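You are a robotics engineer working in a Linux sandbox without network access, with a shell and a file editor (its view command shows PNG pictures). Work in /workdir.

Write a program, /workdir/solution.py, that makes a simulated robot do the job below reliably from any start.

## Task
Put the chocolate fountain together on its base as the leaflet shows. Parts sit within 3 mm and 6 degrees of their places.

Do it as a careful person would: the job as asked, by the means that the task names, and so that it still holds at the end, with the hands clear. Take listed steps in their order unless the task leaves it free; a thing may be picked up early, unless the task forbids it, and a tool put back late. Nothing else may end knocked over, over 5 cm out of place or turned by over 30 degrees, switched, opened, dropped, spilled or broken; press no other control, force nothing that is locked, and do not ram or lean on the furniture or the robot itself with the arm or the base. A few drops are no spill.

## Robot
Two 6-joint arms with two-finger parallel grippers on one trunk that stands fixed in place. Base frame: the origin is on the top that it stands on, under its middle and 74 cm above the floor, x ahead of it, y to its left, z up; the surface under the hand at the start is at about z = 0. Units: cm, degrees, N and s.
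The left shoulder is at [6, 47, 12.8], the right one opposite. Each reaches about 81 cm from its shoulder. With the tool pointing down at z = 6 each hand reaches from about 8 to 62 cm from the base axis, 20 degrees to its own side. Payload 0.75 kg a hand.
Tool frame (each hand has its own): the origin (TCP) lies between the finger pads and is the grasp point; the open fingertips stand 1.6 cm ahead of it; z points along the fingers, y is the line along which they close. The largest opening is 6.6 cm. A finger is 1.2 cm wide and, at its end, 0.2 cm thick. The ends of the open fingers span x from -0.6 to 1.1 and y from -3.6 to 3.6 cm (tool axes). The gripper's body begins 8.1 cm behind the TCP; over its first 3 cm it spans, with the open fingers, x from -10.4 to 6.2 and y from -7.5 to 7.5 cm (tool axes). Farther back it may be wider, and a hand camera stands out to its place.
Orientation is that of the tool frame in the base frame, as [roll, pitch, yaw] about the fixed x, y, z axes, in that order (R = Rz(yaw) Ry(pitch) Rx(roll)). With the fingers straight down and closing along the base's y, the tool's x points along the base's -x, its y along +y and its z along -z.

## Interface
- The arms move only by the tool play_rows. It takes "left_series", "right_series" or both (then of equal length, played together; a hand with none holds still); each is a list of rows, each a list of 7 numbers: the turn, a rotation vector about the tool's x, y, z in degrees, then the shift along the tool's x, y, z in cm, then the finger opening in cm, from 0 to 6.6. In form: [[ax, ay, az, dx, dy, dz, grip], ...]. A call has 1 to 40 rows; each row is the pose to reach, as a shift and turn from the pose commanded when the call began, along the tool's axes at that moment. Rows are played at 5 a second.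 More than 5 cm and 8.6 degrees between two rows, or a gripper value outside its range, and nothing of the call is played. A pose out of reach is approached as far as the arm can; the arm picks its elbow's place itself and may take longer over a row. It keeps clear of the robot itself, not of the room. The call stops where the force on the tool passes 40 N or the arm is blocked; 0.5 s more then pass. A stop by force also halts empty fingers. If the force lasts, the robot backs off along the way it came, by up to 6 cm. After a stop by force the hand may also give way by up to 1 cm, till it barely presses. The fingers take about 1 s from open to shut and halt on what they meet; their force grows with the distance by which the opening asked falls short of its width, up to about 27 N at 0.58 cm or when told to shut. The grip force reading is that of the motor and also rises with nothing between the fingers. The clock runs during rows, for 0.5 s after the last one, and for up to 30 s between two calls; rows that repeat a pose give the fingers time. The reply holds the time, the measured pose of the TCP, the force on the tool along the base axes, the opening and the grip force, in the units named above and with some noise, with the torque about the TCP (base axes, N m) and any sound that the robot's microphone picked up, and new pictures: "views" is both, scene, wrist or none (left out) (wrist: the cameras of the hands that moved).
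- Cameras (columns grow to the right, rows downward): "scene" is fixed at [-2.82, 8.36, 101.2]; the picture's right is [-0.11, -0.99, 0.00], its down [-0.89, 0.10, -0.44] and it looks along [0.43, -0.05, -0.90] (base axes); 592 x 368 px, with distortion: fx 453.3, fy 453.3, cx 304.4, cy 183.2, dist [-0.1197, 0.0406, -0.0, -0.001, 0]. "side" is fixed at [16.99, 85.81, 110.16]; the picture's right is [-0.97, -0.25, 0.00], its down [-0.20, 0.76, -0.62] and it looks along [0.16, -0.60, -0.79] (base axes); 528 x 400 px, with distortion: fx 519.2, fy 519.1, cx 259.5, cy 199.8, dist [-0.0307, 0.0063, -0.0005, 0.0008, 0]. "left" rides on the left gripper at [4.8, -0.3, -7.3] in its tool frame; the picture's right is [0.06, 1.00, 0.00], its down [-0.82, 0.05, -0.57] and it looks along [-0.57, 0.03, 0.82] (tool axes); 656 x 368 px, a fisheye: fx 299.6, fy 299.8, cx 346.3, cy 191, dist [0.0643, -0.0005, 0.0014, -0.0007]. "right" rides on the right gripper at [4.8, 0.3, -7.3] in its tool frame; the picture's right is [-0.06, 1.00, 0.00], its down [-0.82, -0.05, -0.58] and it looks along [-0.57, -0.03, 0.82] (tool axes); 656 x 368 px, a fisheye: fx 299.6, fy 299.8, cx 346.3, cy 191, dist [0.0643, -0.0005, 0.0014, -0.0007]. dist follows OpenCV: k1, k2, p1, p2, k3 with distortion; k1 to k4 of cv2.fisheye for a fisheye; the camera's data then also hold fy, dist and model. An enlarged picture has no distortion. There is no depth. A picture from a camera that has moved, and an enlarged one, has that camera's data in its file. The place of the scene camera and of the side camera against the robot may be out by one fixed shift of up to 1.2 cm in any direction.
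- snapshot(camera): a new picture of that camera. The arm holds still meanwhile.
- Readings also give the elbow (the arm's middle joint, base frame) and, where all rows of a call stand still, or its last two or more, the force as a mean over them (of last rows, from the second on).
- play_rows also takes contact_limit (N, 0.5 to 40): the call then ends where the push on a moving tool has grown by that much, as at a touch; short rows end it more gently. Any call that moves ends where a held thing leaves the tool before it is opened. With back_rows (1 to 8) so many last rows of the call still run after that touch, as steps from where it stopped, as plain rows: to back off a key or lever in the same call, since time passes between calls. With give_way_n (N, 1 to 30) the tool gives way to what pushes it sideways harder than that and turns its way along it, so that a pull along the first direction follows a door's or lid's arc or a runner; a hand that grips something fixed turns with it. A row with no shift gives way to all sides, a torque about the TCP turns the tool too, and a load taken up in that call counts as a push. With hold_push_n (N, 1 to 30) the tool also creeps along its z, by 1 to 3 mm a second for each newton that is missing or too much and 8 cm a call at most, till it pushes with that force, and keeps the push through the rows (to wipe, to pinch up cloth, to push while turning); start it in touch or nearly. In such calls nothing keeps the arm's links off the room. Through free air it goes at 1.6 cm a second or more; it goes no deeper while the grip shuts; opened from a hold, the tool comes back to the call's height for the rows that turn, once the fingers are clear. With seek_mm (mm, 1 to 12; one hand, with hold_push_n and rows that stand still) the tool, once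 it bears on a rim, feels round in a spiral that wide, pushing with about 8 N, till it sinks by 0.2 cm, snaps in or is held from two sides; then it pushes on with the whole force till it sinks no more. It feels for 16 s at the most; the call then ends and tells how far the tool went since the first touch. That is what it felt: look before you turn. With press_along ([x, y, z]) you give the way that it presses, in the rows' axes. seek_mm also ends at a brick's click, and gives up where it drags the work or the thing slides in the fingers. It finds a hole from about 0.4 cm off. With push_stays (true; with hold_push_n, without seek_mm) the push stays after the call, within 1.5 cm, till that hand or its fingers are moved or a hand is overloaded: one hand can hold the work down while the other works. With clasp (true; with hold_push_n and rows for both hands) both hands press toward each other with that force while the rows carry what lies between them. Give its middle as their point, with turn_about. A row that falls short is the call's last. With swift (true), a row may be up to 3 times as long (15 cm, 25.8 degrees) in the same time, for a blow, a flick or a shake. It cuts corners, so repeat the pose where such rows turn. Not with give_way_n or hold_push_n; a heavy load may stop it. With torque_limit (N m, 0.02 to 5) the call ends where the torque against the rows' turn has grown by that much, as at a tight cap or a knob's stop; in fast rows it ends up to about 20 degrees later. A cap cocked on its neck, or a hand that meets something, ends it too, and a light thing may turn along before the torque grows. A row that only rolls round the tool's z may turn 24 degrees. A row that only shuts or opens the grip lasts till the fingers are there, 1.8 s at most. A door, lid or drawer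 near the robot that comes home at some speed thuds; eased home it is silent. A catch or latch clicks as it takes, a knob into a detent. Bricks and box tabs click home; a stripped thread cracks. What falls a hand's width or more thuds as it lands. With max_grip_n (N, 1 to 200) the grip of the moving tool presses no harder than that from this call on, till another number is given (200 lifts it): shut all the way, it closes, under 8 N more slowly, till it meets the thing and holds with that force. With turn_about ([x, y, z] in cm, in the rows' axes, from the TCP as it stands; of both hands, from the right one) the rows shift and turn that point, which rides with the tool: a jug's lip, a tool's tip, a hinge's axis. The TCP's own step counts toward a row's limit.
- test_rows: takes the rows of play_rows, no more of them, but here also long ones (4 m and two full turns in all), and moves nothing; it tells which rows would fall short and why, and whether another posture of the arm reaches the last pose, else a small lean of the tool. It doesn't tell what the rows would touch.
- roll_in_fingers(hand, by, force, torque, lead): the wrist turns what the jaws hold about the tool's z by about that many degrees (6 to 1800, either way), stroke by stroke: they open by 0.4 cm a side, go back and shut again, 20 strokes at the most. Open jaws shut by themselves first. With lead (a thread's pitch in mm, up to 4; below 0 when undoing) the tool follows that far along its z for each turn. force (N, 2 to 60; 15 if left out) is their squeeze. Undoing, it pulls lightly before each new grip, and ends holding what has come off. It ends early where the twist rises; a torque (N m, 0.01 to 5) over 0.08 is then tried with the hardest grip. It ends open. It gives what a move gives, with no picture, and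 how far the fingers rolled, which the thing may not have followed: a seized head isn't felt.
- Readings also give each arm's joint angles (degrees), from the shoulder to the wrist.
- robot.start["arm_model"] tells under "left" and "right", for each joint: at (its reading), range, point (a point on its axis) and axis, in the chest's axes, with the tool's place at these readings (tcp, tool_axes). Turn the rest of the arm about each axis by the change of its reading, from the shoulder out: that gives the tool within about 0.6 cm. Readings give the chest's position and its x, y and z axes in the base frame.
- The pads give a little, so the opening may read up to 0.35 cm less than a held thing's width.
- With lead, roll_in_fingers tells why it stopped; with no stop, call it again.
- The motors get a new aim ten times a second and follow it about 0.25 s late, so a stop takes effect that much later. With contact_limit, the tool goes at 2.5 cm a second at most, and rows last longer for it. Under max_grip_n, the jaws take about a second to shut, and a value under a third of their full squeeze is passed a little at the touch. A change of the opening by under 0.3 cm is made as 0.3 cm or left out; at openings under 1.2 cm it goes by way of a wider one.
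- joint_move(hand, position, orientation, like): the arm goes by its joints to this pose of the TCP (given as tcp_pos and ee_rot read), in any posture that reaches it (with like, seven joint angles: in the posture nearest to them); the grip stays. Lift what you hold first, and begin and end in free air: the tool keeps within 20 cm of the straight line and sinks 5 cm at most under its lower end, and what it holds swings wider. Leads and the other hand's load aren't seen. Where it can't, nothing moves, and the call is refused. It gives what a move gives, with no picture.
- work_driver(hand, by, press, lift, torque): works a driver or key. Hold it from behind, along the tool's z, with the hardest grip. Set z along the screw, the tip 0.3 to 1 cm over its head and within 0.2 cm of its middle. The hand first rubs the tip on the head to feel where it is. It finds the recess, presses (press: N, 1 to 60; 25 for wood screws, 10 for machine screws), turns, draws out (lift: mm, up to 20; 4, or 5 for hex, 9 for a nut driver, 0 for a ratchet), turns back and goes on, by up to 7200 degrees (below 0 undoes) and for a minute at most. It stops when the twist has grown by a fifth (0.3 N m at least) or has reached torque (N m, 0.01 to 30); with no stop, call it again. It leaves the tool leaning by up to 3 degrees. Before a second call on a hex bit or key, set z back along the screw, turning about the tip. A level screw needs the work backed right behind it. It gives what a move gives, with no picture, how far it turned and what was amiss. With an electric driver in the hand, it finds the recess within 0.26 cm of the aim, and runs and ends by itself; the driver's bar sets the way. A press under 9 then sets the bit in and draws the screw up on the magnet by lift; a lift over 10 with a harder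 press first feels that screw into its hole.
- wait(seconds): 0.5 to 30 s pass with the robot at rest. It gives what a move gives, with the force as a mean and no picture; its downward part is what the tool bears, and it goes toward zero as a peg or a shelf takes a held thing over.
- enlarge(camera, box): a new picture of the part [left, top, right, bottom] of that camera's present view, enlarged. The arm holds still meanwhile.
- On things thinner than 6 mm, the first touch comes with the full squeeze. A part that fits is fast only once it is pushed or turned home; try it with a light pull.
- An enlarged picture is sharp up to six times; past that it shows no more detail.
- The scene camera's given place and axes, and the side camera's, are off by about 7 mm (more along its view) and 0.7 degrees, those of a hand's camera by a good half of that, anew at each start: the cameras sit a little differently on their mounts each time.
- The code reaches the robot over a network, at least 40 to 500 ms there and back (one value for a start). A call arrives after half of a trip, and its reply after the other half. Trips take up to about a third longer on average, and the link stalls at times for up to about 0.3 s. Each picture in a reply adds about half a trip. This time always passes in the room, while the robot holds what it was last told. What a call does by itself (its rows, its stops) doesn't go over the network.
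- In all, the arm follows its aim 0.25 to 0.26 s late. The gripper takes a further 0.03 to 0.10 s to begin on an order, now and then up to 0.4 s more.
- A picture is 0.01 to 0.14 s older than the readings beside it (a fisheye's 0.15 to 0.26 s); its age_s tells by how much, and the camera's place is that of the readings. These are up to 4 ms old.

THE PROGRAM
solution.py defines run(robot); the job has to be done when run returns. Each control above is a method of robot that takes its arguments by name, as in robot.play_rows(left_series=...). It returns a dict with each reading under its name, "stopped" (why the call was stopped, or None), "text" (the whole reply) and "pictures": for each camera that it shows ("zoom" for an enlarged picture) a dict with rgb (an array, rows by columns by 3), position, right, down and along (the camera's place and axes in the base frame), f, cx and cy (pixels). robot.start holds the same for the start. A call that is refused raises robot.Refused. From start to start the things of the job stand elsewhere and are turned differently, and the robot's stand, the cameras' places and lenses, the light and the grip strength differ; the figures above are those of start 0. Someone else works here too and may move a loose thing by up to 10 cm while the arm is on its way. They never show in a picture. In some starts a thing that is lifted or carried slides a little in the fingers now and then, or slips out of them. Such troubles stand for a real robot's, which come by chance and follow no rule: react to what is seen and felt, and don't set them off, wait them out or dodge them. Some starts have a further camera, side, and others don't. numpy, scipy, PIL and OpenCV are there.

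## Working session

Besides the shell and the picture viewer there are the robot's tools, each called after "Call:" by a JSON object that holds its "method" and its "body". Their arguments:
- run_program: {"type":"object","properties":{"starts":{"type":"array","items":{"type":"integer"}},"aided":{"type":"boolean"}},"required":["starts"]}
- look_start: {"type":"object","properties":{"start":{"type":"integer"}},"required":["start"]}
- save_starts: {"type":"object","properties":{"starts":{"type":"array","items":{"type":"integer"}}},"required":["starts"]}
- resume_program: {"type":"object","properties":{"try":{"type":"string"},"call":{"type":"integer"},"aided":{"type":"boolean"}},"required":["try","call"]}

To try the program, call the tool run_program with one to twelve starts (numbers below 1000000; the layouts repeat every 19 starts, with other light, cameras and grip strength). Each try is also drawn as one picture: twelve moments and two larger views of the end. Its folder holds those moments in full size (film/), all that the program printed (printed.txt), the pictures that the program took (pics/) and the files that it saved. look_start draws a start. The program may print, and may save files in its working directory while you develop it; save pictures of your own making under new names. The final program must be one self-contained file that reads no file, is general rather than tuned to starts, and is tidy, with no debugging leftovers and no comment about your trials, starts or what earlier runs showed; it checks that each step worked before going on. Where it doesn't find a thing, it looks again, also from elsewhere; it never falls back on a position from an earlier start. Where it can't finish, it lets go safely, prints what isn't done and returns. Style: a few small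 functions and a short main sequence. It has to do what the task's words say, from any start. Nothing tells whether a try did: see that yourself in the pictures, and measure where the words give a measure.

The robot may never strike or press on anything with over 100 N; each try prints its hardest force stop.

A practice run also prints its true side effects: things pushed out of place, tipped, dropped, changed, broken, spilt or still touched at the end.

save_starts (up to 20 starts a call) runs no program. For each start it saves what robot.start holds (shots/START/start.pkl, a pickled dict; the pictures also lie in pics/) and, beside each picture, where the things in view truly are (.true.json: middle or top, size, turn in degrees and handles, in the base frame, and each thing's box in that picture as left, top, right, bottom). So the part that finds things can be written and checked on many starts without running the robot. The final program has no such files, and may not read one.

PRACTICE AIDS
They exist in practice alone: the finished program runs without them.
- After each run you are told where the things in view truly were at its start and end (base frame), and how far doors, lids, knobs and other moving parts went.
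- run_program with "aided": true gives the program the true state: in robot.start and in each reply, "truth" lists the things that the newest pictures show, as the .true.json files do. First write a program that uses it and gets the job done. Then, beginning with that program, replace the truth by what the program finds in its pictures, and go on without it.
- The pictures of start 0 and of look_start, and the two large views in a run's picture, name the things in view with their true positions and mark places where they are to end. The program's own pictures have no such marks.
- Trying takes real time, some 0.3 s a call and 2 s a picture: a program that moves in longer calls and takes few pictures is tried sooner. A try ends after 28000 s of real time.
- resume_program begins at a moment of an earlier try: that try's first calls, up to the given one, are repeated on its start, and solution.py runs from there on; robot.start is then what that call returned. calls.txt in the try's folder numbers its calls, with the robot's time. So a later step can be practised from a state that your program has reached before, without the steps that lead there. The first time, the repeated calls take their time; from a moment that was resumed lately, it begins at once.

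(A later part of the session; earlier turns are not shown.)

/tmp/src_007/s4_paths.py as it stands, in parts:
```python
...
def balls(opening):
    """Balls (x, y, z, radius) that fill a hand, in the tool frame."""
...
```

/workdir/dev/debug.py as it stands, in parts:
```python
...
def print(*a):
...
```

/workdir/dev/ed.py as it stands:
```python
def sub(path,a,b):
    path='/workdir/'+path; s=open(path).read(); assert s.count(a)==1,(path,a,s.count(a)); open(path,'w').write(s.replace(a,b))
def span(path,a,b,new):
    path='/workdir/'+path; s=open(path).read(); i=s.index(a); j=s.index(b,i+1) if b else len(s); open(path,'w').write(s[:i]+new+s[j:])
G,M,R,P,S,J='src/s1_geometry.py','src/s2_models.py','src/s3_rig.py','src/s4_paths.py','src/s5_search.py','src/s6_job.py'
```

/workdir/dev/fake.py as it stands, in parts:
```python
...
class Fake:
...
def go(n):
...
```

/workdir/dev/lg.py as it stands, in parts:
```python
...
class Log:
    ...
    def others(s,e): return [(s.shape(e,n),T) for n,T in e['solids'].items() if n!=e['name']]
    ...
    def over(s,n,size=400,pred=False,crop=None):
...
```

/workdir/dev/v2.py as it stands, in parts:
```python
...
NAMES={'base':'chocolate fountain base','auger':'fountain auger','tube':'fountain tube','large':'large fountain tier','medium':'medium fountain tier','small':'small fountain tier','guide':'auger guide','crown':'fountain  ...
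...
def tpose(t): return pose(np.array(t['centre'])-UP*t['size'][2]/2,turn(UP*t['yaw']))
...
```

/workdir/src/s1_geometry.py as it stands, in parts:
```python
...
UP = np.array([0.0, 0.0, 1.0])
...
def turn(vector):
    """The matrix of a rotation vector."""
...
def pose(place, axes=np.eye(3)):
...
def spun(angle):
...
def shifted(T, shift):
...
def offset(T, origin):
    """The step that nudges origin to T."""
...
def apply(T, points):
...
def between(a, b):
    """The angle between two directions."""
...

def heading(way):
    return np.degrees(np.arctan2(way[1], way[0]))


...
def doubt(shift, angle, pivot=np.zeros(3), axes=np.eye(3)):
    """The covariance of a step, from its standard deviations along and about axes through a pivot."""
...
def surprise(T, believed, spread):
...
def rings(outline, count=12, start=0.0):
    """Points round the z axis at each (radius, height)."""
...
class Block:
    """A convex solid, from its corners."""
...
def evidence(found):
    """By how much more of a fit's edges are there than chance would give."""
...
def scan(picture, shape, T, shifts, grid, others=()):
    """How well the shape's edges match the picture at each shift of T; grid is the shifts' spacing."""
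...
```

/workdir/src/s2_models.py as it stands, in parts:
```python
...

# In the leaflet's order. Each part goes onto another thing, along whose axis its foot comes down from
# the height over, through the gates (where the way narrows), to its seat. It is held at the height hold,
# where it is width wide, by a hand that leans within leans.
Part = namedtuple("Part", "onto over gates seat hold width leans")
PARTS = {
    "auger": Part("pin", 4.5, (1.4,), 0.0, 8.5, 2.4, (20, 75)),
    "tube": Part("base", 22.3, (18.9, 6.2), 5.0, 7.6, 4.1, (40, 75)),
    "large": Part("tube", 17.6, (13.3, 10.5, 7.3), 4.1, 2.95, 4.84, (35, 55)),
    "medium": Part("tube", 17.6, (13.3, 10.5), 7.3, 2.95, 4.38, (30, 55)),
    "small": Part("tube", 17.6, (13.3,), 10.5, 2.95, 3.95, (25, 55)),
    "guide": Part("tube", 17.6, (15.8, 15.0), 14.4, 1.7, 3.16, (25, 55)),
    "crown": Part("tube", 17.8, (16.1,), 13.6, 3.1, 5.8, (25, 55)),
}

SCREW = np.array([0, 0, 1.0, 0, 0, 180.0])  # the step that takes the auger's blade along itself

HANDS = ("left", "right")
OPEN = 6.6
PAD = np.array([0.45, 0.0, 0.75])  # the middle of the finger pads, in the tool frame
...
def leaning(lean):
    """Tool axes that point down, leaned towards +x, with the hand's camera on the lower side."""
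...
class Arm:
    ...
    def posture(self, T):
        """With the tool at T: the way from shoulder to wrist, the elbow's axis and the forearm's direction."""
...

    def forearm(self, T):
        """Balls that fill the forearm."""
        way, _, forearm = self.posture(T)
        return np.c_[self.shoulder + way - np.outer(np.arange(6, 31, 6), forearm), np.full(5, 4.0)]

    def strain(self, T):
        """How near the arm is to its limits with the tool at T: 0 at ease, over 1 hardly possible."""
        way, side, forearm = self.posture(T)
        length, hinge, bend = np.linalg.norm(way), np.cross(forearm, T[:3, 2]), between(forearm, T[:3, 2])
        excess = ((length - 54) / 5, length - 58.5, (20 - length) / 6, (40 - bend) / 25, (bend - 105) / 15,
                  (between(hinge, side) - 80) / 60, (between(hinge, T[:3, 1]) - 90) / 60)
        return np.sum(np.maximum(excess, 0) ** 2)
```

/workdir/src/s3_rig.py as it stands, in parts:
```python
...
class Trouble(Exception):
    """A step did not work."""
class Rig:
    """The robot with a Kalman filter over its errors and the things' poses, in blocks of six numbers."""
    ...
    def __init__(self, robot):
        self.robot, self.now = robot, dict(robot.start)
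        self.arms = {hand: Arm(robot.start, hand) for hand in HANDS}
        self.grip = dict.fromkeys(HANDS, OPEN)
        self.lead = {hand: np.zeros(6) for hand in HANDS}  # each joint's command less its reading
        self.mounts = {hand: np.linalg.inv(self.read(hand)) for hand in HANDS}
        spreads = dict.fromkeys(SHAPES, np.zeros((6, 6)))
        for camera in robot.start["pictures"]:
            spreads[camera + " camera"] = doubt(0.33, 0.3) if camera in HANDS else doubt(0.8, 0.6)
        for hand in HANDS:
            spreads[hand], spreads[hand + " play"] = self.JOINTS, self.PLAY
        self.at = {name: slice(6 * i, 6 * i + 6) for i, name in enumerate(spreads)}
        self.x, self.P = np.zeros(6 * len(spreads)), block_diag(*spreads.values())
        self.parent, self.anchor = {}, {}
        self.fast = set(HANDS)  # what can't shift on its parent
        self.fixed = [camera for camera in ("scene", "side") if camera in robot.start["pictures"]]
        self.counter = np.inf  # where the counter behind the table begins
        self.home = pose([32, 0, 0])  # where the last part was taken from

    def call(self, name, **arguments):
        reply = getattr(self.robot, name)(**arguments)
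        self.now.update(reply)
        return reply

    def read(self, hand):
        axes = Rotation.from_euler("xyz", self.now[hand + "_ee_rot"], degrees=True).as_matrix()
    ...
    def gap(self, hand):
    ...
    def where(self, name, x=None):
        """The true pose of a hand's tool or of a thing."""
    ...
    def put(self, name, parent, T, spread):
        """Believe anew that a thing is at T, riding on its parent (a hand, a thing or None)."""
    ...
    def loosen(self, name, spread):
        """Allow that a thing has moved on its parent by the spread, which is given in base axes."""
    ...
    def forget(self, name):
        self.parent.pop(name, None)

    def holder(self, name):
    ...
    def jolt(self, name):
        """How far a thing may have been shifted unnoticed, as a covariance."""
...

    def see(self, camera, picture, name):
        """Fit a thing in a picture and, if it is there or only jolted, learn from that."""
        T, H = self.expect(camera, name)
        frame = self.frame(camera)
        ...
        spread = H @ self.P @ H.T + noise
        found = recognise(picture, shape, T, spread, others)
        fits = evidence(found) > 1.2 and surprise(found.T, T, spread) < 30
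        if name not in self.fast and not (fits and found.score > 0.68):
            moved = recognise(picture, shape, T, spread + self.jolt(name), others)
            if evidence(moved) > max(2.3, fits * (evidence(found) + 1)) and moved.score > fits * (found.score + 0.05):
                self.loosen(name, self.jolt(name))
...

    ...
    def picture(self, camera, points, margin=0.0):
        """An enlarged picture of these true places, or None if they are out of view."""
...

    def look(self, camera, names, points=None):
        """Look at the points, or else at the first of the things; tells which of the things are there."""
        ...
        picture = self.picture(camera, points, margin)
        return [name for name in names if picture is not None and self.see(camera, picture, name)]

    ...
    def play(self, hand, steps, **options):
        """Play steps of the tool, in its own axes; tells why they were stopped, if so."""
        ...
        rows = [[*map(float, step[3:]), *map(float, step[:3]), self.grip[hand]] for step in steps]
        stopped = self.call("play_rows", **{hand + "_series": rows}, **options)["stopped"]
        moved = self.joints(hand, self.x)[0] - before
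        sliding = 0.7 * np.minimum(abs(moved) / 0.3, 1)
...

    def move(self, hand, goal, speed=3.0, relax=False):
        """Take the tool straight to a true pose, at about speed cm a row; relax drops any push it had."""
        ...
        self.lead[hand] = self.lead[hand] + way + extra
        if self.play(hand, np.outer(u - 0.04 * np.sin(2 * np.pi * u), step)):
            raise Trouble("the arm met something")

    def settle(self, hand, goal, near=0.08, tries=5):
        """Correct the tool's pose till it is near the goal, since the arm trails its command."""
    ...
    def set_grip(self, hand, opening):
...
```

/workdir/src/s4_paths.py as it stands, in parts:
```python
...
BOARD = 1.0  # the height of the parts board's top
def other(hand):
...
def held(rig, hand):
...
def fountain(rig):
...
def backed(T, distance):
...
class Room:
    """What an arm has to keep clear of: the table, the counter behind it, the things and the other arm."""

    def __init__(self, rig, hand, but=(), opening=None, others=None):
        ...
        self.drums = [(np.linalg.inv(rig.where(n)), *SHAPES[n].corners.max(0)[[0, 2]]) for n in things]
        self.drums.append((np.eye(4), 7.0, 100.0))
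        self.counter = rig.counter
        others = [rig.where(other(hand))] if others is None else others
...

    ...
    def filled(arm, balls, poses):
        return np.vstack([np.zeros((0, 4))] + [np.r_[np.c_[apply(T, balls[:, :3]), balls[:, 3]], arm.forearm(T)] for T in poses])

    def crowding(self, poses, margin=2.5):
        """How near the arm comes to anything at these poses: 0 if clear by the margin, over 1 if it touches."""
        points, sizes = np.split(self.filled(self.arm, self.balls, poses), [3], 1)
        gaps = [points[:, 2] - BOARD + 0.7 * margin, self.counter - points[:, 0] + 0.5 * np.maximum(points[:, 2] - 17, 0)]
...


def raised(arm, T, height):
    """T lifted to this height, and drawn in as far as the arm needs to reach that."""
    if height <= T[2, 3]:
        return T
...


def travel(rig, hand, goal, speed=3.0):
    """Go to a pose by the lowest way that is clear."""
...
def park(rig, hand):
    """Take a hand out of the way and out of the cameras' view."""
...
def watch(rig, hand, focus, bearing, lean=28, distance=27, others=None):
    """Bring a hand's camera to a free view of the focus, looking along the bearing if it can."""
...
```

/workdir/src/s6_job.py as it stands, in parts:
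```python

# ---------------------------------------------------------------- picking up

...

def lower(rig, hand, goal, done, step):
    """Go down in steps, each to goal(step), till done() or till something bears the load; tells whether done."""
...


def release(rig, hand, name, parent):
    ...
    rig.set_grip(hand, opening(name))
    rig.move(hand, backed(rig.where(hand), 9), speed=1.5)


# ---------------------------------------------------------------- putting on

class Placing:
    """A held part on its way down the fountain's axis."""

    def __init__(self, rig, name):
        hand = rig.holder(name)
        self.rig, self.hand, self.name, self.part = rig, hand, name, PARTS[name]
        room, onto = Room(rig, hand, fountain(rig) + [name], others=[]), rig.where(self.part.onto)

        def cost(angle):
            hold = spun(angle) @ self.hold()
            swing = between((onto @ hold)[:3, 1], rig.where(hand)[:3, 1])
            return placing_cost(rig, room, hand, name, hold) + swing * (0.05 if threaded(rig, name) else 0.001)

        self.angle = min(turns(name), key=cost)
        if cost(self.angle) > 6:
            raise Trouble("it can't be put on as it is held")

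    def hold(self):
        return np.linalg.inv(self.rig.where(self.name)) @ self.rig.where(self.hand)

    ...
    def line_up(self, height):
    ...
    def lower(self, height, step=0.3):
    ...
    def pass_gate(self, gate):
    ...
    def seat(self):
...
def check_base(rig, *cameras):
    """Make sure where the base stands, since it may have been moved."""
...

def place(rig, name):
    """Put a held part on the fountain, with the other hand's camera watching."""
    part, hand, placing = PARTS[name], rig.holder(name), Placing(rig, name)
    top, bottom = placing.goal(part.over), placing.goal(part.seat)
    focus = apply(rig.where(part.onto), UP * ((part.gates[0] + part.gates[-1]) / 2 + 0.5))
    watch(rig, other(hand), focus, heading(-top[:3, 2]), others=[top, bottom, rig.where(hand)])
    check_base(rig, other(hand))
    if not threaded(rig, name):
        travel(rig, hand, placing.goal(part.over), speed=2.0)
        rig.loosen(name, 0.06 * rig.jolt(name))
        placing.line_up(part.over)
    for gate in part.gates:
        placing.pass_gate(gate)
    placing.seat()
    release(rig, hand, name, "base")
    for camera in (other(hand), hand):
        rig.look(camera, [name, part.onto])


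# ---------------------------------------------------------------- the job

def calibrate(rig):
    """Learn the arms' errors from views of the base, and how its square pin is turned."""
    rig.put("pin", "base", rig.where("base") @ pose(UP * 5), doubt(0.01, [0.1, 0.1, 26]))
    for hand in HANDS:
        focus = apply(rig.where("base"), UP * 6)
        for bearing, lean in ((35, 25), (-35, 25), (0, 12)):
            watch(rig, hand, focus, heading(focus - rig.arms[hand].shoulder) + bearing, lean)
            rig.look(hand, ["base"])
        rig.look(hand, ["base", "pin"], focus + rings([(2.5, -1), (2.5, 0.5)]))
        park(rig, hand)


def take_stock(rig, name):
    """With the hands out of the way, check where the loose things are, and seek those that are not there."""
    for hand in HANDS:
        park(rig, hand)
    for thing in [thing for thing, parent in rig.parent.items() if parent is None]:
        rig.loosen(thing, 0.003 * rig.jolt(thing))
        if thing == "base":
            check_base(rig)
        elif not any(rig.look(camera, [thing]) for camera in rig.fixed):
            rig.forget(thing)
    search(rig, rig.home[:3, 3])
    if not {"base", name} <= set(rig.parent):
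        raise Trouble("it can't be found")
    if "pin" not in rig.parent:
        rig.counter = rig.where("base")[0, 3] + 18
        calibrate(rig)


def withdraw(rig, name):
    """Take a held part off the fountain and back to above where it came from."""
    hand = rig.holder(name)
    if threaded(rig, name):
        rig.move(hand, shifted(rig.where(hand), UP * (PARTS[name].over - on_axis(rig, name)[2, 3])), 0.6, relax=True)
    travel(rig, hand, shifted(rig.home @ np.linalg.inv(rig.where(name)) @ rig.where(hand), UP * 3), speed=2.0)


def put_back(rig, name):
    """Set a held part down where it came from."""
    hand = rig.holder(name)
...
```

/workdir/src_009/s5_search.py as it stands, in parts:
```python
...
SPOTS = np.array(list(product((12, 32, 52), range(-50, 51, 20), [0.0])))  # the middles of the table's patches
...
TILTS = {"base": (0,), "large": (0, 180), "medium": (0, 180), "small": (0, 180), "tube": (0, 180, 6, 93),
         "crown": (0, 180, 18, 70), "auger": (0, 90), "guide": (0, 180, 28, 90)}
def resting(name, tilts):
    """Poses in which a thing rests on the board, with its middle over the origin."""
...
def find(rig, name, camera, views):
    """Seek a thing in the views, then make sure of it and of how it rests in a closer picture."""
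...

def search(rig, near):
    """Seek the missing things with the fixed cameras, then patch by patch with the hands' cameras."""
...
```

```bash
cd /workdir/dev && for zz in "12,16" "12,15.5"; do sed "s/(13,16)/($zz)/" k2.py > k2b.py; python3 k2b.py | cut -c1-150; echo; done
```

```text
0 53.0 scene-0.4(0.23/0.08) right+4.1(0.27/0.25) left+3.8(0.22/0.21) side-0.1(0.30/0.09) all-1.3(0.50/0.47)
1 53.0 scene-0.4(0.31/0.17) right-2.8(0.21/0.14) left-2.8(0.20/0.13) side-0.4(0.37/0.16) all-2.5(0.29/0.23)
3 53.0 scene-0.0(0.33/0.15) right-2.4(0.29/0.24) left-1.8(0.23/0.18) side-0.3(0.25/0.07) all-2.4(0.42/0.38)
4 53.0 scene-0.6(0.43/0.17) right+3.6(0.19/0.18) left+3.6(0.29/0.28) side-0.3(0.21/0.11) all-2.7(0.63/0.42)
5 53.0 scene+0.1(0.42/0.30) right-2.0(0.24/0.19) left+0.4(0.20/0.14) side+0.4(0.18/0.06) all+0.1(0.65/0.44)
6 48.0 scene-0.6(0.21/0.08) right+3.6(0.25/0.22) left+3.0(0.25/0.19) side+8.1(0.09/0.09) all-1.2(0.55/0.46)
10 53.0 scene+0.5(0.43/0.37) right-6.1(0.18/0.17) left-2.2(0.24/0.18) side+1.1(0.20/0.06) all-2.5(0.61/0.49)
11 48.0 scene+0.1(0.42/0.37) right-2.0(0.13/0.12) left+3.1(0.28/0.23) side-1.1(0.25/0.12) all-5.0(0.56/0.38)
12 53.0 scene-0.5(0.20/0.12) right-2.3(0.22/0.16) left+2.8(0.22/0.20) side-1.1(0.33/0.16) all-1.4(0.41/0.22)
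13 48.0 scene-0.4(0.18/0.05) right-2.2(0.19/0.14) left-1.9(0.17/0.15) side-0.1(0.15/0.05) all-1.6(0.40/0.17)
2 53.0 scene-0.6(0.25/0.10) right+3.9(0.21/0.19) left-1.8(0.24/0.21) side+2.1(0.30/0.17) all-0.9(0.52/0.44)
7 53.0 scene-0.3(0.34/0.19) right-2.4(0.22/0.17) left-2.7(0.17/0.12) side+0.3(0.20/0.08) all-1.5(0.50/0.20)
9 53.0 scene-0.8(0.51/0.31) right+3.7(0.22/0.22) left+3.7(0.28/0.25) side-1.1(0.15/0.09) all+3.7(0.53/0.48)

0 53.0 scene-0.4(0.24/0.06) right-0.7(0.32/0.23) left-0.7(0.27/0.22) side+0.2(0.37/0.09) all-0.7(0.78/0.44)
1 53.0 scene+0.2(0.33/0.22) right-1.3(0.24/0.13) left-1.0(0.23/0.12) side-0.7(0.36/0.15) all-1.0(0.65/0.23)
3 53.0 scene+0.3(0.38/0.20) right-0.9(0.36/0.20) left-0.9(0.29/0.18) side-0.3(0.29/0.07) all-0.9(0.77/0.35)
4 53.0 scene-0.6(0.43/0.18) right-0.9(0.21/0.17) left-0.9(0.37/0.29) side+0.6(0.25/0.12) all-0.9(0.99/0.36)
5 53.0 scene+0.1(0.42/0.31) right-0.5(0.34/0.17) left+0.1(0.16/0.11) side+0.4(0.18/0.10) all-0.5(0.89/0.28)
6 48.0 scene-0.6(0.22/0.08) right-0.6(0.28/0.23) left-0.6(0.25/0.24) side-2.7(0.16/0.13) all-0.6(0.74/0.42)
10 53.0 scene+0.5(0.44/0.37) right-1.3(0.22/0.18) left-0.7(0.30/0.25) side+1.4(0.21/0.06) all-0.7(0.74/0.32)
11 48.0 scene+0.1(0.44/0.38) right-0.8(0.16/0.13) left-1.4(0.32/0.29) side-0.8(0.27/0.10) all-5.0(0.50/0.46)
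12 53.0 scene-0.5(0.22/0.09) right-0.5(0.26/0.17) left+3.4(0.25/0.25) side-0.8(0.34/0.16) all-0.8(0.68/0.31)
13 48.0 scene-0.4(0.19/0.04) right-0.7(0.15/0.11) left-0.7(0.23/0.18) side-0.1(0.16/0.05) all-0.7(0.55/0.18)
2 53.0 scene+0.0(0.28/0.11) right-0.3(0.27/0.22) left-0.3(0.25/0.19) side+1.8(0.29/0.18) all-0.3(0.80/0.42)
7 53.0 scene-0.3(0.40/0.20) right-1.2(0.28/0.13) left-1.2(0.22/0.13) side+0.6(0.22/0.06) all-1.2(0.75/0.21)
9 53.0 scene-0.8(0.52/0.32) right-1.1(0.23/0.23) left-0.8(0.37/0.25) side-0.2(0.16/0.07) all-0.8(1.06/0.58)
```

```bash
cd /workdir/dev && cat fake.py && python3 - <<'E'
from ed import *
# ---- models
span(M,"# In the leaflet's order.","SCREW =",'''# In the leaflet's order. Each part goes onto another thing, along whose axis its foot comes down from
# the height over, through the gates (where the way narrows), to its seat, in a hand that leans within
# leans. Each grip is a height and the width there; a second one is for turning the part over.
Part = namedtuple("Part", "onto over gates seat leans grips")
PARTS = {
    "auger": Part("pin", 4.5, (1.4,), 0.0, (20, 75), [(8.5, 2.4)]),
    "tube": Part("base", 22.3, (18.9, 6.2), 5.0, (40, 75), [(7.6, 4.1)]),
    "large": Part("tube", 17.6, (13.3, 10.5, 7.3), 4.1, (35, 55), [(2.95, 4.84)]),
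    "medium": Part("tube", 17.6, (13.3, 10.5), 7.3, (30, 55), [(2.95, 4.38)]),
    "small": Part("tube", 17.6, (13.3,), 10.5, (25, 55), [(2.95, 3.95)]),
    "guide": Part("tube", 17.6, (15.8, 15.0), 14.4, (25, 55), [(1.7, 3.16), (0.5, 3.16)]),
    "crown": Part("tube", 17.8, (16.1,), 13.6, (25, 55), [(3.1, 5.8), (0.45, 3.94)]),
}

LEDGE = Block(list(product((0, 0.1), (-25, 25), (12, 15.2))))  # the front of the counter's slab
''')
span(M,"    def forearm(self, T):","    def strain(",'''    def links(self, T):
        """Balls that fill the forearm and the elbow's half of the upper arm."""
        way, _, forearm = self.posture(T)
        along_forearm = way - np.outer(np.arange(6, 31, 6), forearm)
        return np.c_[self.shoulder + np.r_[along_forearm, np.outer([0.8, 0.6], along_forearm[-1])], np.full(7, 4.0)]

''')
# ---- rig
sub(R,'''        self.home = pose([32, 0, 0])  # where the last part was taken from
''','''        self.failed = []  # the tool's poses in grasps that did not work
''')
sub(R,'''        reply = getattr(self.robot, name)(**arguments)
''','''        try:
            reply = getattr(self.robot, name)(**arguments)
        except self.robot.Refused as refusal:
            raise Trouble(f"the robot refused ({refusal})")
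''')
sub(R,'''    def see(self, camera, picture, name):
        """Fit a thing in a picture and, if it is there or only jolted, learn from that."""''','''    def see(self, camera, picture, name, least=0.0):
        """Fit a thing in a picture and, if it is there or only jolted (with the least score), learn from that."""''')
sub(R,"""fits = evidence(found) > 1.2 and surprise(found.T, T, spread) < 30""","""fits = evidence(found) > 1.2 and found.score > least and surprise(found.T, T, spread) < 30""")
sub(R,"""            if evidence(moved) > max(2.3, fits * (evidence(found) + 1)) and moved.score > fits * (found.score + 0.05):""",
"""            better = evidence(moved) > evidence(found) + 1 and moved.score > found.score + 0.05
            if evidence(moved) > 2.3 and moved.score > least and (better or not fits):""")
sub(R,"def look(self, camera, names, points=None):","def look(self, camera, names, points=None, least=0.0):")
sub(R,"self.see(camera, picture, name)]","self.see(camera, picture, name, least)]")
sub(R,'''        stopped = self.call("play_rows", **{hand + "_series": rows}, **options)["stopped"]
''','''        reply = self.call("play_rows", **{hand + "_series": rows}, **options)
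        stopped = reply["stopped"] or "out of reach" * ("out of reach" in reply["text"])
''')
sub(R,'''        if self.play(hand, np.outer(u - 0.04 * np.sin(2 * np.pi * u), step)):
            raise Trouble("the arm met something")
''','''        before = self.read(hand)
        if self.play(hand, np.outer(u - 0.04 * np.sin(2 * np.pi * u), step)):
            back = offset(np.linalg.inv(self.read(hand)) @ before, np.eye(4))
            self.play(hand, np.outer(np.arange(1, 6) / 5, back / max(1, *abs(back[:3]) / 4, *abs(back[3:]) / 15)))
            raise Trouble("the arm met something or came to its limit")
''')
# ---- paths
sub(P,"the table, the counter behind it, the things and the other arm.","the table, the counter behind it, the things and the robot itself.")
sub(P,'''        self.drums.append((np.eye(4), 7.0, 100.0))
''','''        self.drums += [(np.eye(4), 7.0, 100.0)] + [(pose(arm.shoulder * [-1, -1, 0]), 8.0, 20.0) for arm in rig.arms.values()]
''')
sub(P,"arm.forearm(T)]","arm.links(T)]")
span(P,"        points, sizes = np.split(","\n\ndef raised",'''        balls = self.filled(self.arm, self.balls, poses)
        points, sizes = balls[:, :3], balls[:, 3]
        above = points[:, 2] - sizes - BOARD
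        gaps = [np.where(sizes > 1, above * margin, above + 0.7 * margin),
                self.counter - points[:, 0] + 0.5 * np.maximum(points[:, 2] - 16, 0) - sizes,
                (cdist(points, self.others[:, :3]) - self.others[:, 3] - margin).min(1, initial=99) - sizes]
        for back, radius, height in self.drums:
            x, y, z = apply(back, points).T
            outside = np.array([np.hypot(x, y) - radius, np.maximum(z - height, -z)])
            gaps.append(np.linalg.norm(np.maximum(outside, 0), axis=0) + np.minimum(outside.max(0), 0) - sizes)
        return np.sum(np.maximum(1 - np.min(gaps, 1) / margin, 0) ** 2)
''')
# ---- search
span(S,"def search(rig, near):",None,'''def search(rig, cameras, spots):
    """Seek the missing things with these cameras, on the table's patches round the spots."""
    for camera in cameras:
        missing = [name for name in TILTS if name not in rig.parent]
        if missing:
            views = [(spot, rig.picture(camera, spot + rings([(14, 0), (14, 10)], 4, np.pi / 4), 3)) for spot in spots]
            for name in missing:
                find(rig, name, camera, [view for view in views if view[1]])


def seek_on_fountain(rig, name):
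    """Seek a lost part on the fountain's axis, on its seat or caught at a gate."""
    part, onto = PARTS[name], rig.where(PARTS[name].onto)
    hand, focus = HANDS[int(onto[1, 3] < 0)], apply(onto, UP * (part.seat + 2))
    watch(rig, hand, focus, heading(focus - rig.arms[hand].shoulder))
    for height in (part.seat, *part.gates):
        rig.put(name, "base", onto @ pose(UP * height), doubt([0.1, 0.1, 0.3], [3, 3, 60 * (name == "auger")]))
        if rig.look(hand, [name], least=0.52):
            return
    rig.forget(name)


def seek(rig, name, near):
    """Seek what is missing from afar; if the part or the base still is, go closer with the hands' cameras."""
    search(rig, rig.fixed, SPOTS)
    if name not in rig.parent and "pin" in rig.parent:
        seek_on_fountain(rig, name)
    for spot in sorted(SPOTS, key=lambda spot: np.linalg.norm(spot - near)):
        if {"base", name} <= set(rig.parent):
            return
        hand = HANDS[int(spot[1] < 0)]
        with suppress(Trouble):
            park(rig, other(hand))
            watch(rig, hand, spot, heading(spot - rig.arms[hand].shoulder), 0, 38)
            search(rig, [hand], [spot])
    raise Trouble("it can't be found")
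''')
E
grep -n "home" ../src/*.py
```

```text
"""kinematic stand-in for the robot: no pictures (fits are stubbed), to shake out planning bugs"""
from v2 import *
import time
class Fake:
    def __init__(s,n):
        s.start=pickle.load(open(f'/workdir/shots/{n}/start.pkl','rb')); s.arms={h:Arm(s.start,h) for h in HANDS}
        s.q={h:s.arms[h].rest.copy() for h in HANDS}; s.gap=dict.fromkeys(HANDS,6.6); s.width=0; s.worst=[]; s.clock=0
        s.th={}
        for f in glob.glob(f'/workdir/shots/{n}/pics/*.true.json'):
            for t in json.load(open(f))['things']: s.th[t['name']]=t
    def reply(s):
        r={'stopped':None,'clock':s.clock}
        for h in HANDS:
            T=s.arms[h].reach(s.q[h])[0]; r[h+'_tcp_pos']=T[:3,3]; r[h+'_ee_rot']=Rotation.from_matrix(T[:3,:3]).as_euler('xyz',degrees=True)
            r[h+'_joint angles']=list(np.insert(s.q[h],2,0)); r[h+'_finger_gap']=s.gap[h]
        return r
    def play_rows(s,**kw):
        for h in HANDS:
            rows=kw.get(h+'_series')
            if rows:
                assert len(rows)<=40
                a=s.arms[h]; T0=a.reach(s.q[h])[0]; prev=np.eye(4); rg=np.array(s.start['arm_model'][h]['range'])[a.used]
                for r in rows:
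                    D=pose(r[3:6],turn(r[:3])); o=offset(D,prev); prev=D
                    assert np.linalg.norm(o[:3])<=5 and np.linalg.norm(o[3:])<=8.6,o
                    q=a.solve(T0@D,s.q[h]); s.worst.append((np.abs(q-s.q[h]).max(),np.minimum(q-rg[:,0],rg[:,1]-q).min(),q[2],abs(q[4]),h,q.round(0))); s.q[h]=q
                s.gap[h]=max(rows[-1][6],s.width); s.clock+=len(rows)/5+.5
        return s.reply()
def go(n):
    R=Fake(n); rig=Rig(R); Rig.look=lambda s,c,names,points=None: list(names); out=[]
    for k in ['base',*PARTS]: rig.put(k,None,tpose(R.th[NAMES[k]]),doubt(1,1))
    def rep(k):
        w=R.worst; out.append('%s dq%.0f lim%.0f elb%.0f j5%.0f'%(k,max(x[0] for x in w),min(x[1] for x in w),min(x[2] for x in w),min(x[3] for x in w))); R.worst=[]
    take_stock(rig,'auger'); rep('cal')
    for k in PARTS:
        take_stock(rig,k)
        R.width=PARTS[k].width-.1; pick(rig,k); h=rig.holder(k); lean=between(rig.where(h)[:3,2],-UP)
        pl=Placing.lower
        def low(s,height,step=.3):
            if height<s.part.seat: s.rig.move(s.hand,s.goal(s.part.seat)); return False
            return pl(s,height,step)
        Placing.lower=low; place(rig,k); Placing.lower=pl; rep('%s %s%.0f'%(k[:3],h[0].upper(),lean))
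    print(n,round(R.clock),' | '.join(out))
Rig.FRICTION=np.zeros(6)
if __name__=='__main__':
    for n in sys.argv[1:]: t=time.time(); go(int(n))
    print(time.time()-t)
../src/s6_job.py:84:    rig.home = rig.where(name)
../src/s6_job.py:88:    rig.put(name, hand, rig.home, np.zeros((6, 6)))
../src/s6_job.py:192:        raise Trouble("it does not go home")
../src/s6_job.py:246:    search(rig, rig.home[:3, 3])
../src/s6_job.py:259:    travel(rig, hand, shifted(rig.home @ np.linalg.inv(rig.where(name)) @ rig.where(hand), UP * 3), speed=2.0)
../src/s6_job.py:265:    home = rig.home @ np.linalg.inv(rig.where(name)) @ rig.where(hand)
../src/s6_job.py:268:        return rig.where(hand)[2, 3] - home[2, 3]
../src/s6_job.py:270:    rig.settle(hand, shifted(home, UP * 2))
../src/s6_job.py:271:    lower(rig, hand, lambda down: shifted(home, UP * (height() - down)), lambda: height() < -1.5, 0.3)
```

```bash
cd /workdir/dev && python3 - <<'E'
from ed import *
sub(R,'''        self.failed = []  #''','''        self.lost = np.array([32.0, 0, 0])  # where a missing thing was last
        self.failed = []  #''')
sub(R,'''        self.parent.pop(name, None)
''','''        self.lost = self.where(name)[:3, 3]
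        del self.parent[name]
''')
sub(S,"def seek(rig, name, near):","def seek(rig, name):")
sub(S,'''    search(rig, rig.fixed, SPOTS)
''','''    spots = sorted(SPOTS, key=lambda spot: np.linalg.norm(spot - rig.lost))
    search(rig, rig.fixed, spots)
''')
sub(S,"    for spot in sorted(SPOTS, key=lambda spot: np.linalg.norm(spot - near)):","    for spot in spots:")
span(J,"# ---------------------------------------------------------------- picking up","def lower(rig",'''# ---------------------------------------------------------------- choosing a grasp

BEARINGS = range(0, 360, 15)


def grip(name, lean):
    return PARTS[name].grips[abs(lean) > 120]


def grasp(name, bearing, lean):
    """The tool's pose on a part, in the part's frame."""
    axes = turn(UP * bearing) @ leaning(lean)
    return pose(UP * grip(name, lean)[0] - axes @ PAD, axes)


def opening(name):
    return min(PARTS[name].grips[0][1] + 2.2, OPEN)


def on_axis(rig, name):
    """A part's pose on the thing that it goes onto."""
    return np.linalg.inv(rig.where(PARTS[name].onto)) @ rig.where(name)


def threaded(rig, name):
    x, y, z = on_axis(rig, name)[:3, 3]
    return bool(np.hypot(x, y) < 1.0 and z < PARTS[name].over - 1)


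def seated(rig, name):
    T = on_axis(rig, name)
    return threaded(rig, name) and abs(T[2, 3] - PARTS[name].seat) < 0.3 and between(T[:3, 2], UP) < 6


def reaching_cost(rig, room, G):
    """How hard it is to get the tool to G and away again; poses like those that have failed count as hard."""
    poses = [G, backed(G, 5), backed(G, 10), shifted(G, UP * 8)]
    failed = sum(3 * np.exp(-surprise(G, F, doubt(4, 25))) for F in rig.failed)
    return sum(map(room.arm.strain, poses)) / 2 + 3 * room.crowding(poses) + 2 * G[2, 1] ** 2 + failed


def placing_cost(rig, room, name, hold):
    poses = [rig.where(PARTS[name].onto) @ pose(UP * height) @ hold for height in (PARTS[name].over, PARTS[name].seat)]
    return sum(map(room.arm.strain, poses)) + 2 * room.crowding([*poses, backed(poses[1], 7)])


def placing_costs(rig, name):
    """The cost of putting a part on the fountain, by hand and lean."""
    rooms = {hand: Room(rig, hand, [name, *fountain(rig)], others=[]) for hand in HANDS}
    low, high = PARTS[name].leans
    return {(hand, lean): 0.01 * lean + min(placing_cost(rig, room, name, grasp(name, b, lean)) for b in BEARINGS)
            for hand, room in rooms.items() for lean in range(low, high + 1, 5)}


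def grasps(rig, name, T, onward):
    """The grasps on a part at T, as (cost, hand, lean, bearing), given the onward cost by hand and lean."""
    but = [name] + fountain(rig) * threaded(rig, name)
    rooms = {hand: Room(rig, hand, but, opening(name), others=[]) for hand in HANDS}
    level, found = 0.55 if abs(T[2, 2]) > 0.7 else 0.14, []
    for (hand, lean), bearing in product(onward, BEARINGS):
        G = T @ grasp(name, bearing, lean)
        if G[2, 2] < -0.2 and abs(G[2, 1]) < level:
            found.append((onward[hand, lean] + reaching_cost(rig, rooms[hand], G), hand, lean, bearing))
    return found or [(np.inf, "left", 0, 0)]


def rests(rig, name):
    """Poses on the board in which a part could be set down, each with the cost of going on from there."""
    tilts = [tilt for tilt in TILTS[name] if 60 < tilt < 100 or tilt == 0 and name != "auger"]
    spots = [rig.where("base")[:3, 3] * [1, 1, 0] + [-3, y, 0] for y in (-31, -25, -19, 19, 25, 31)]
    poses, onward = [shifted(T, spot) for T in resting(name, tilts)[::3] for spot in spots], placing_costs(rig, name)
    return [(min(grasps(rig, name, T, onward))[0], T) for T in poses]


def plan_grasp(rig, name):
    """The hand, lean and bearing that are easiest, if need be by way of setting the part down and taking it anew."""
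    T = rig.where(name)
    plans = grasps(rig, name, T, placing_costs(rig, name))
    if min(plans)[0] > 3.5:
        widest, onward = 60 + 60 * len(PARTS[name].grips), {}
        for cost, rest in sorted(rests(rig, name), key=lambda rest: rest[0])[:16]:
            choices = dict.fromkeys(product(HANDS, range(-widest, widest, 10)), cost + 1.5)
            for total, hand, lean, _ in grasps(rig, name, rest, choices):
                onward[hand, lean] = min(total, onward.get((hand, lean), np.inf))
        plans += grasps(rig, name, T, onward)
    if min(plans)[0] > 12:
        raise Trouble("no hand can get at it")
    return min(plans)[1:]


# ---------------------------------------------------------------- picking up and setting down

def confirm(rig, hand, name):
    """Look at a part with a hand's camera, a second time more widely."""
    if not rig.look(hand, [name]):
        rig.loosen(name, 4 * rig.jolt(name))
        if not rig.look(hand, [name]):
            raise Trouble("it is not where it should be")


def approach(rig, hand, name, hold):
    """Bring the open fingers round a part, looking on the way; tells whether it stayed as planned for."""
    planned = rig.where(name)
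    park(rig, other(hand))
    rig.grip[hand] = opening(name)
    travel(rig, hand, backed(planned @ hold, 10))
    for distance in (7.5, 4, 0.8):
        confirm(rig, hand, name)
        if surprise(rig.where(name), planned, doubt(1.8, 15)) > 1:
            return False
        rig.move(hand, backed(rig.where(name) @ hold, distance), speed=1.2)
    rig.settle(hand, rig.where(name) @ hold, near=0.12, tries=8)
    return True


def pick(rig, name):
    """Take a part and lift it a little."""
    for _ in range(5):
        hand, lean, bearing = plan_grasp(rig, name)
        rig.failed.append(rig.where(name) @ grasp(name, bearing, lean))
        there = approach(rig, hand, name, grasp(name, bearing, lean))
        if there:
            break
        rig.failed.pop()
    else:
        raise Trouble("it does not stay where it is")
    rig.set_grip(hand, 0.0)
    if not -0.45 < rig.gap(hand) - grip(name, lean)[1] < 0.15:
        raise Trouble("the fingers did not close on it properly")
    rig.failed.pop()
    rig.put(name, hand, rig.where(name), np.zeros((6, 6)))
    rig.loosen(name, 0.06 * rig.jolt(name))
    if not threaded(rig, name):
        rig.move(hand, shifted(rig.where(hand), UP * 3), speed=0.6, relax=True)
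    confirm(rig, hand, name)


''')
sub(J,'''        there = approach(rig, hand, name, grasp(name, bearing, lean))
        if there:
''','''        if approach(rig, hand, name, grasp(name, bearing, lean)):
''')
sub(J,'''    rig.move(hand, backed(rig.where(hand), 9), speed=1.5)

''','''    rig.move(hand, backed(rig.where(hand), 9), speed=1.5)


def set_down(rig, name):
    """Put a held part on the board, where and how it can be taken well."""
    hand = rig.holder(name)
    park(rig, other(hand))
    room, now = Room(rig, hand, opening=opening(name)), rig.where(hand)
    hold = np.linalg.inv(rig.where(name)) @ now
    goals = [(cost, T @ spun(angle) @ hold) for cost, T in rests(rig, name) for angle in BEARINGS]
    _, goal = min(((cost + reaching_cost(rig, room, G) + 0.003 * swing(G, now), G) for cost, G in goals if G[2, 2] < 0),
                  key=lambda option: option[0], default=(0, now))
    rig.failed.append(goal)
    travel(rig, hand, shifted(goal, UP * 2), speed=2.0)
    rig.settle(hand, shifted(goal, UP * 1.2), near=0.2)
    lower(rig, hand, lambda down: shifted(goal, UP * (rig.where(hand)[2, 3] - goal[2, 3] - down)),
          lambda: rig.where(hand)[2, 3] < goal[2, 3] - 1.5, 0.3)
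    rig.failed.pop()
    release(rig, hand, name, None)

''')
sub(G,'''def heading(way):''','''def swing(T, origin):
    """The angle between two poses."""
    return np.linalg.norm(offset(T, origin)[3:])


def heading(way):''')
span(J,"        def cost(angle):","    def hold(self):",'''        def cost(angle):
            hold = spun(angle) @ self.hold()
            return placing_cost(rig, room, name, hold) + swing(onto @ hold, rig.where(hand)) * (0.05 if threaded(rig, name) else 0.002)

        self.angle = min(range(0, 360, 90) if name == "auger" else BEARINGS, key=cost)
        lean = np.degrees(np.arctan2(-self.hold()[2, 0], -self.hold()[2, 2]))
        self.possible = cost(self.angle) < 6 and self.part.leans[0] - 10 < lean < self.part.leans[1] + 12

''')
span(J,"def place(rig, name):","# ---------------------------------------------------------------- the job",'''def place(rig, name):
    """Put a held part on the fountain, with the other hand's camera watching."""
    part, hand, placing = PARTS[name], rig.holder(name), Placing(rig, name)
    if not threaded(rig, name):
        travel(rig, hand, placing.goal(part.over), speed=2.0)
        rig.loosen(name, 0.06 * rig.jolt(name))
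    check_base(rig, hand)
    focus = apply(rig.where(part.onto), UP * ((part.gates[0] + part.gates[-1]) / 2 + 0.5))
    watch(rig, other(hand), focus, heading(-rig.where(hand)[:3, 2]), others=[rig.where(hand), placing.goal(part.seat)])
    if not threaded(rig, name):
        placing.look()
        placing.line_up(part.over)
    for gate in part.gates:
        placing.pass_gate(gate)
    placing.seat()
    release(rig, hand, name, "base")
    if name not in rig.look(other(hand), [name, part.onto]) + rig.look(hand, [name, part.onto]):
        rig.forget(name)
        raise Trouble("it is not to be seen on its seat")


''')
span(J,"def calibrate(rig):",None,'''def calibrate(rig):
    """Learn the arms' errors from views of the base, how its square pin is turned and where the counter begins."""
    rig.put("pin", "base", rig.where("base") @ pose(UP * 5), doubt(0.01, [0.1, 0.1, 26]))
    behind, scores = np.arange(10, 23, 0.3), []

    def match_ledge(camera):
        picture, frame = rig.call("snapshot", camera=camera)["pictures"][camera], rig.frame(camera)
        places = [rig.where("base")[:3, 3] + [x, 0, -BOARD] for x in behind]
        scores.append([scan(picture, LEDGE, frame @ pose(place), np.zeros((1, 3)), 0.6)[0] for place in places])

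    rig.counter = rig.where("base")[0, 3] + 13
    for hand in HANDS:
        focus = apply(rig.where("base"), UP * 6)
        outward = heading(focus - rig.arms[hand].shoulder)
        for bearing, lean in ((1.65, 25), (0.35, 25), (1, 12)):
            watch(rig, hand, focus, outward * bearing, lean)
            rig.look(hand, ["base"])
            match_ledge(hand)
        rig.look(hand, ["base", "pin"], focus + rings([(2.5, -1), (2.5, 0.5)]))
        park(rig, hand)
    match_ledge("scene")
    rig.counter = rig.where("base")[0, 3] + behind[np.argmax(np.sum(scores, 0))]


def take_stock(rig, name):
    """With the hands out of the way, check where the loose things are, and seek those that are not there."""
    for hand in HANDS:
        park(rig, hand)
    for thing in [thing for thing, parent in rig.parent.items() if parent is None]:
        rig.loosen(thing, 0.003 * rig.jolt(thing))
        if thing == "base":
            check_base(rig)
        elif not any(rig.look(camera, [thing]) for camera in rig.fixed):
            rig.forget(thing)
    seek(rig, name)
    if "pin" not in rig.parent:
        calibrate(rig)


def recover(rig, name, keep):
    """After a trouble, keep the part if that is wanted and it is still held well, else leave the hands empty."""
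    hand = rig.holder(name)
    if hand and rig.gap(hand) > 0.4:
        if threaded(rig, name):
            rig.move(hand, shifted(rig.where(hand), UP * (PARTS[name].over - on_axis(rig, name)[2, 3])), 0.6, relax=True)
        if not (keep and rig.look(hand, [name])):
            set_down(rig, name)
        return
    if hand:
        rig.forget(name)
    for hand in HANDS:
        if rig.grip[hand] == 0:
            rig.set_grip(hand, opening(name))
            rig.move(hand, backed(rig.where(hand), 7), speed=1.5, relax=True)


def advance(rig, name):
    """Take the next steps with a part: find and take it, then put it on, or set it down for a better grasp."""
    if not rig.holder(name):
        take_stock(rig, name)
        if seated(rig, name):
            return
        pick(rig, name)
    if Placing(rig, name).possible:
        place(rig, name)
    else:
        set_down(rig, name)


def mount(rig, name):
    """Get one part onto its seat, starting over after a trouble; tells whether it is there."""
    for attempt in range(1, 13):
        try:
            advance(rig, name)
            if seated(rig, name):
                rig.fast.add(name)
                return True
        except Trouble as trouble:
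            print(f"Trouble with the {name}: {trouble}.")
            with suppress(Trouble):
                recover(rig, name, keep=attempt % 3)
    return False


def run(robot):
    rig = Rig(robot)
    for hand in HANDS:
        rig.see(hand, dict(robot.start["pictures"][hand]), hand)
    left = list(PARTS)
    while left and mount(rig, left[0]):
        left.pop(0)
    for hand in HANDS:
        with suppress(Trouble):
            park(rig, hand)
    print("Not put on: " + ", ".join(left) if left else "The fountain is assembled.")
''')
E
python3 - <<'E'
s=open('/workdir/dev/fake.py').read()
s=s.replace("r={'stopped':None,'clock':s.clock}","r={'stopped':None,'clock':s.clock,'text':''}")
i=s.index("def go(n):")
s=s[:i]+'''def go(n,change=None,only=None):
    R=Fake(n); rig=Rig(R); Rig.look=lambda s,c,names,points=None,least=0: list(names); out=[]
    for k in ['base',*PARTS]: rig.put(k,None,tpose(R.th[NAMES[k]]),doubt(1,1))
    w=[t for k,t in R.th.items() if k.startswith('waffle iron lid')]; rig.counter=w[0]['centre'][0]-19 if w else 53
    rig.put("pin", "base", rig.where("base") @ pose(UP * 5), doubt(0.01, [0.1, 0.1, 26]))
    def rep(k):
        w=R.worst; v=(max(x[0] for x in w),min(x[1] for x in w),min(x[2] for x in w),min(x[3] for x in w)); R.worst=[]
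        out.append(k+''.join(' %s%.0f'%(a,b) for a,b,c in zip(('dq','lim','elb','j5:'),v,(v[0]>22,v[1]<10,v[2]<25,v[3]<20)) if c))
    G=globals(); gr=G['grasps']; last=[]; pg=G['plan_grasp']; lo=G['lower']; pl=Placing.lower
    def gr2(*a): f=gr(*a); last.append(min(f)[0]); return f
    def pg2(rig,k):
        del last[:]; h,l,b=pg(rig,k); R.width=grip(k,l)[1]-.1; out.append('%s%d c%.1f'%(h[0].upper(),l,last[0])+('/%.1f'%last[-1] if len(last)>1 else '')); return h,l,b
    def low(s,height,step=.3):
        if height<s.part.seat: s.rig.move(s.hand,s.goal(s.part.seat)); return False
        return pl(s,height,step)
    def lo2(rig,hand,goal,done,step):
        if 'set_down' in goal.__qualname__: rig.move(hand,goal(1.2)); out.append('down%s'%rig.where(held(rig,hand)[0])[:3,3].round(0)+'t%.0f'%between(rig.where(held(rig,hand)[0])[:3,2],UP)); return False
        return lo(rig,hand,goal,done,step)
    G.update(grasps=gr2,plan_grasp=pg2,lower=lo2); Placing.lower=low
    for k in PARTS:
        if only and k!=only: rig.put(k,'base',rig.where(PARTS[k].onto)@pose(UP*PARTS[k].seat),doubt(.1,.1)); continue
        if change: rig.put(k,None,change(rig.where(k)),doubt(1,1))
        out.append('|'+k[:3])
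        try:
            for _ in range(5):
                advance(rig,k)
                if seated(rig,k): break
            else: out.append('STUCK')
        except Trouble as t: out.append(str(t).upper()); break
        rep('')
        if only: break
    G.update(grasps=gr,plan_grasp=pg,lower=lo); Placing.lower=pl
    print(n,round(R.clock),' '.join(filter(None,out)),flush=True)
Rig.FRICTION=np.zeros(6)
if __name__=='__main__':
    for n in sys.argv[1:]: t=time.time(); go(int(n))
    print(time.time()-t)
'''
open('/workdir/dev/fake.py','w').write(s)
E
cd /workdir/dev; (python3 fake.py 0 1 2 3 4 5 6 7 8 > /tmp/a.txt 2>&1 & python3 fake.py 9 10 11 12 13 14 15 16 17 18 > /tmp/b.txt 2>&1; wait); cat /tmp/a.txt /tmp/b.txt
```

```text
0 17 |aug THE FINGERS DID NOT CLOSE ON IT PROPERLY
1 18 |aug THE FINGERS DID NOT CLOSE ON IT PROPERLY
2 17 |aug THE FINGERS DID NOT CLOSE ON IT PROPERLY
3 16 |aug THE FINGERS DID NOT CLOSE ON IT PROPERLY
4 18 |aug THE FINGERS DID NOT CLOSE ON IT PROPERLY
5 18 |aug THE FINGERS DID NOT CLOSE ON IT PROPERLY
6 18 |aug THE FINGERS DID NOT CLOSE ON IT PROPERLY
7 18 |aug THE FINGERS DID NOT CLOSE ON IT PROPERLY
8 17 |aug THE FINGERS DID NOT CLOSE ON IT PROPERLY
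1.277834415435791
9 18 |aug THE FINGERS DID NOT CLOSE ON IT PROPERLY
10 17 |aug THE FINGERS DID NOT CLOSE ON IT PROPERLY
11 17 |aug THE FINGERS DID NOT CLOSE ON IT PROPERLY
12 17 |aug THE FINGERS DID NOT CLOSE ON IT PROPERLY
13 17 |aug THE FINGERS DID NOT CLOSE ON IT PROPERLY
14 17 |aug THE FINGERS DID NOT CLOSE ON IT PROPERLY
15 17 |aug THE FINGERS DID NOT CLOSE ON IT PROPERLY
16 17 |aug THE FINGERS DID NOT CLOSE ON IT PROPERLY
17 17 |aug THE FINGERS DID NOT CLOSE ON IT PROPERLY
18 17 |aug THE FINGERS DID NOT CLOSE ON IT PROPERLY
1.2706794738769531
```

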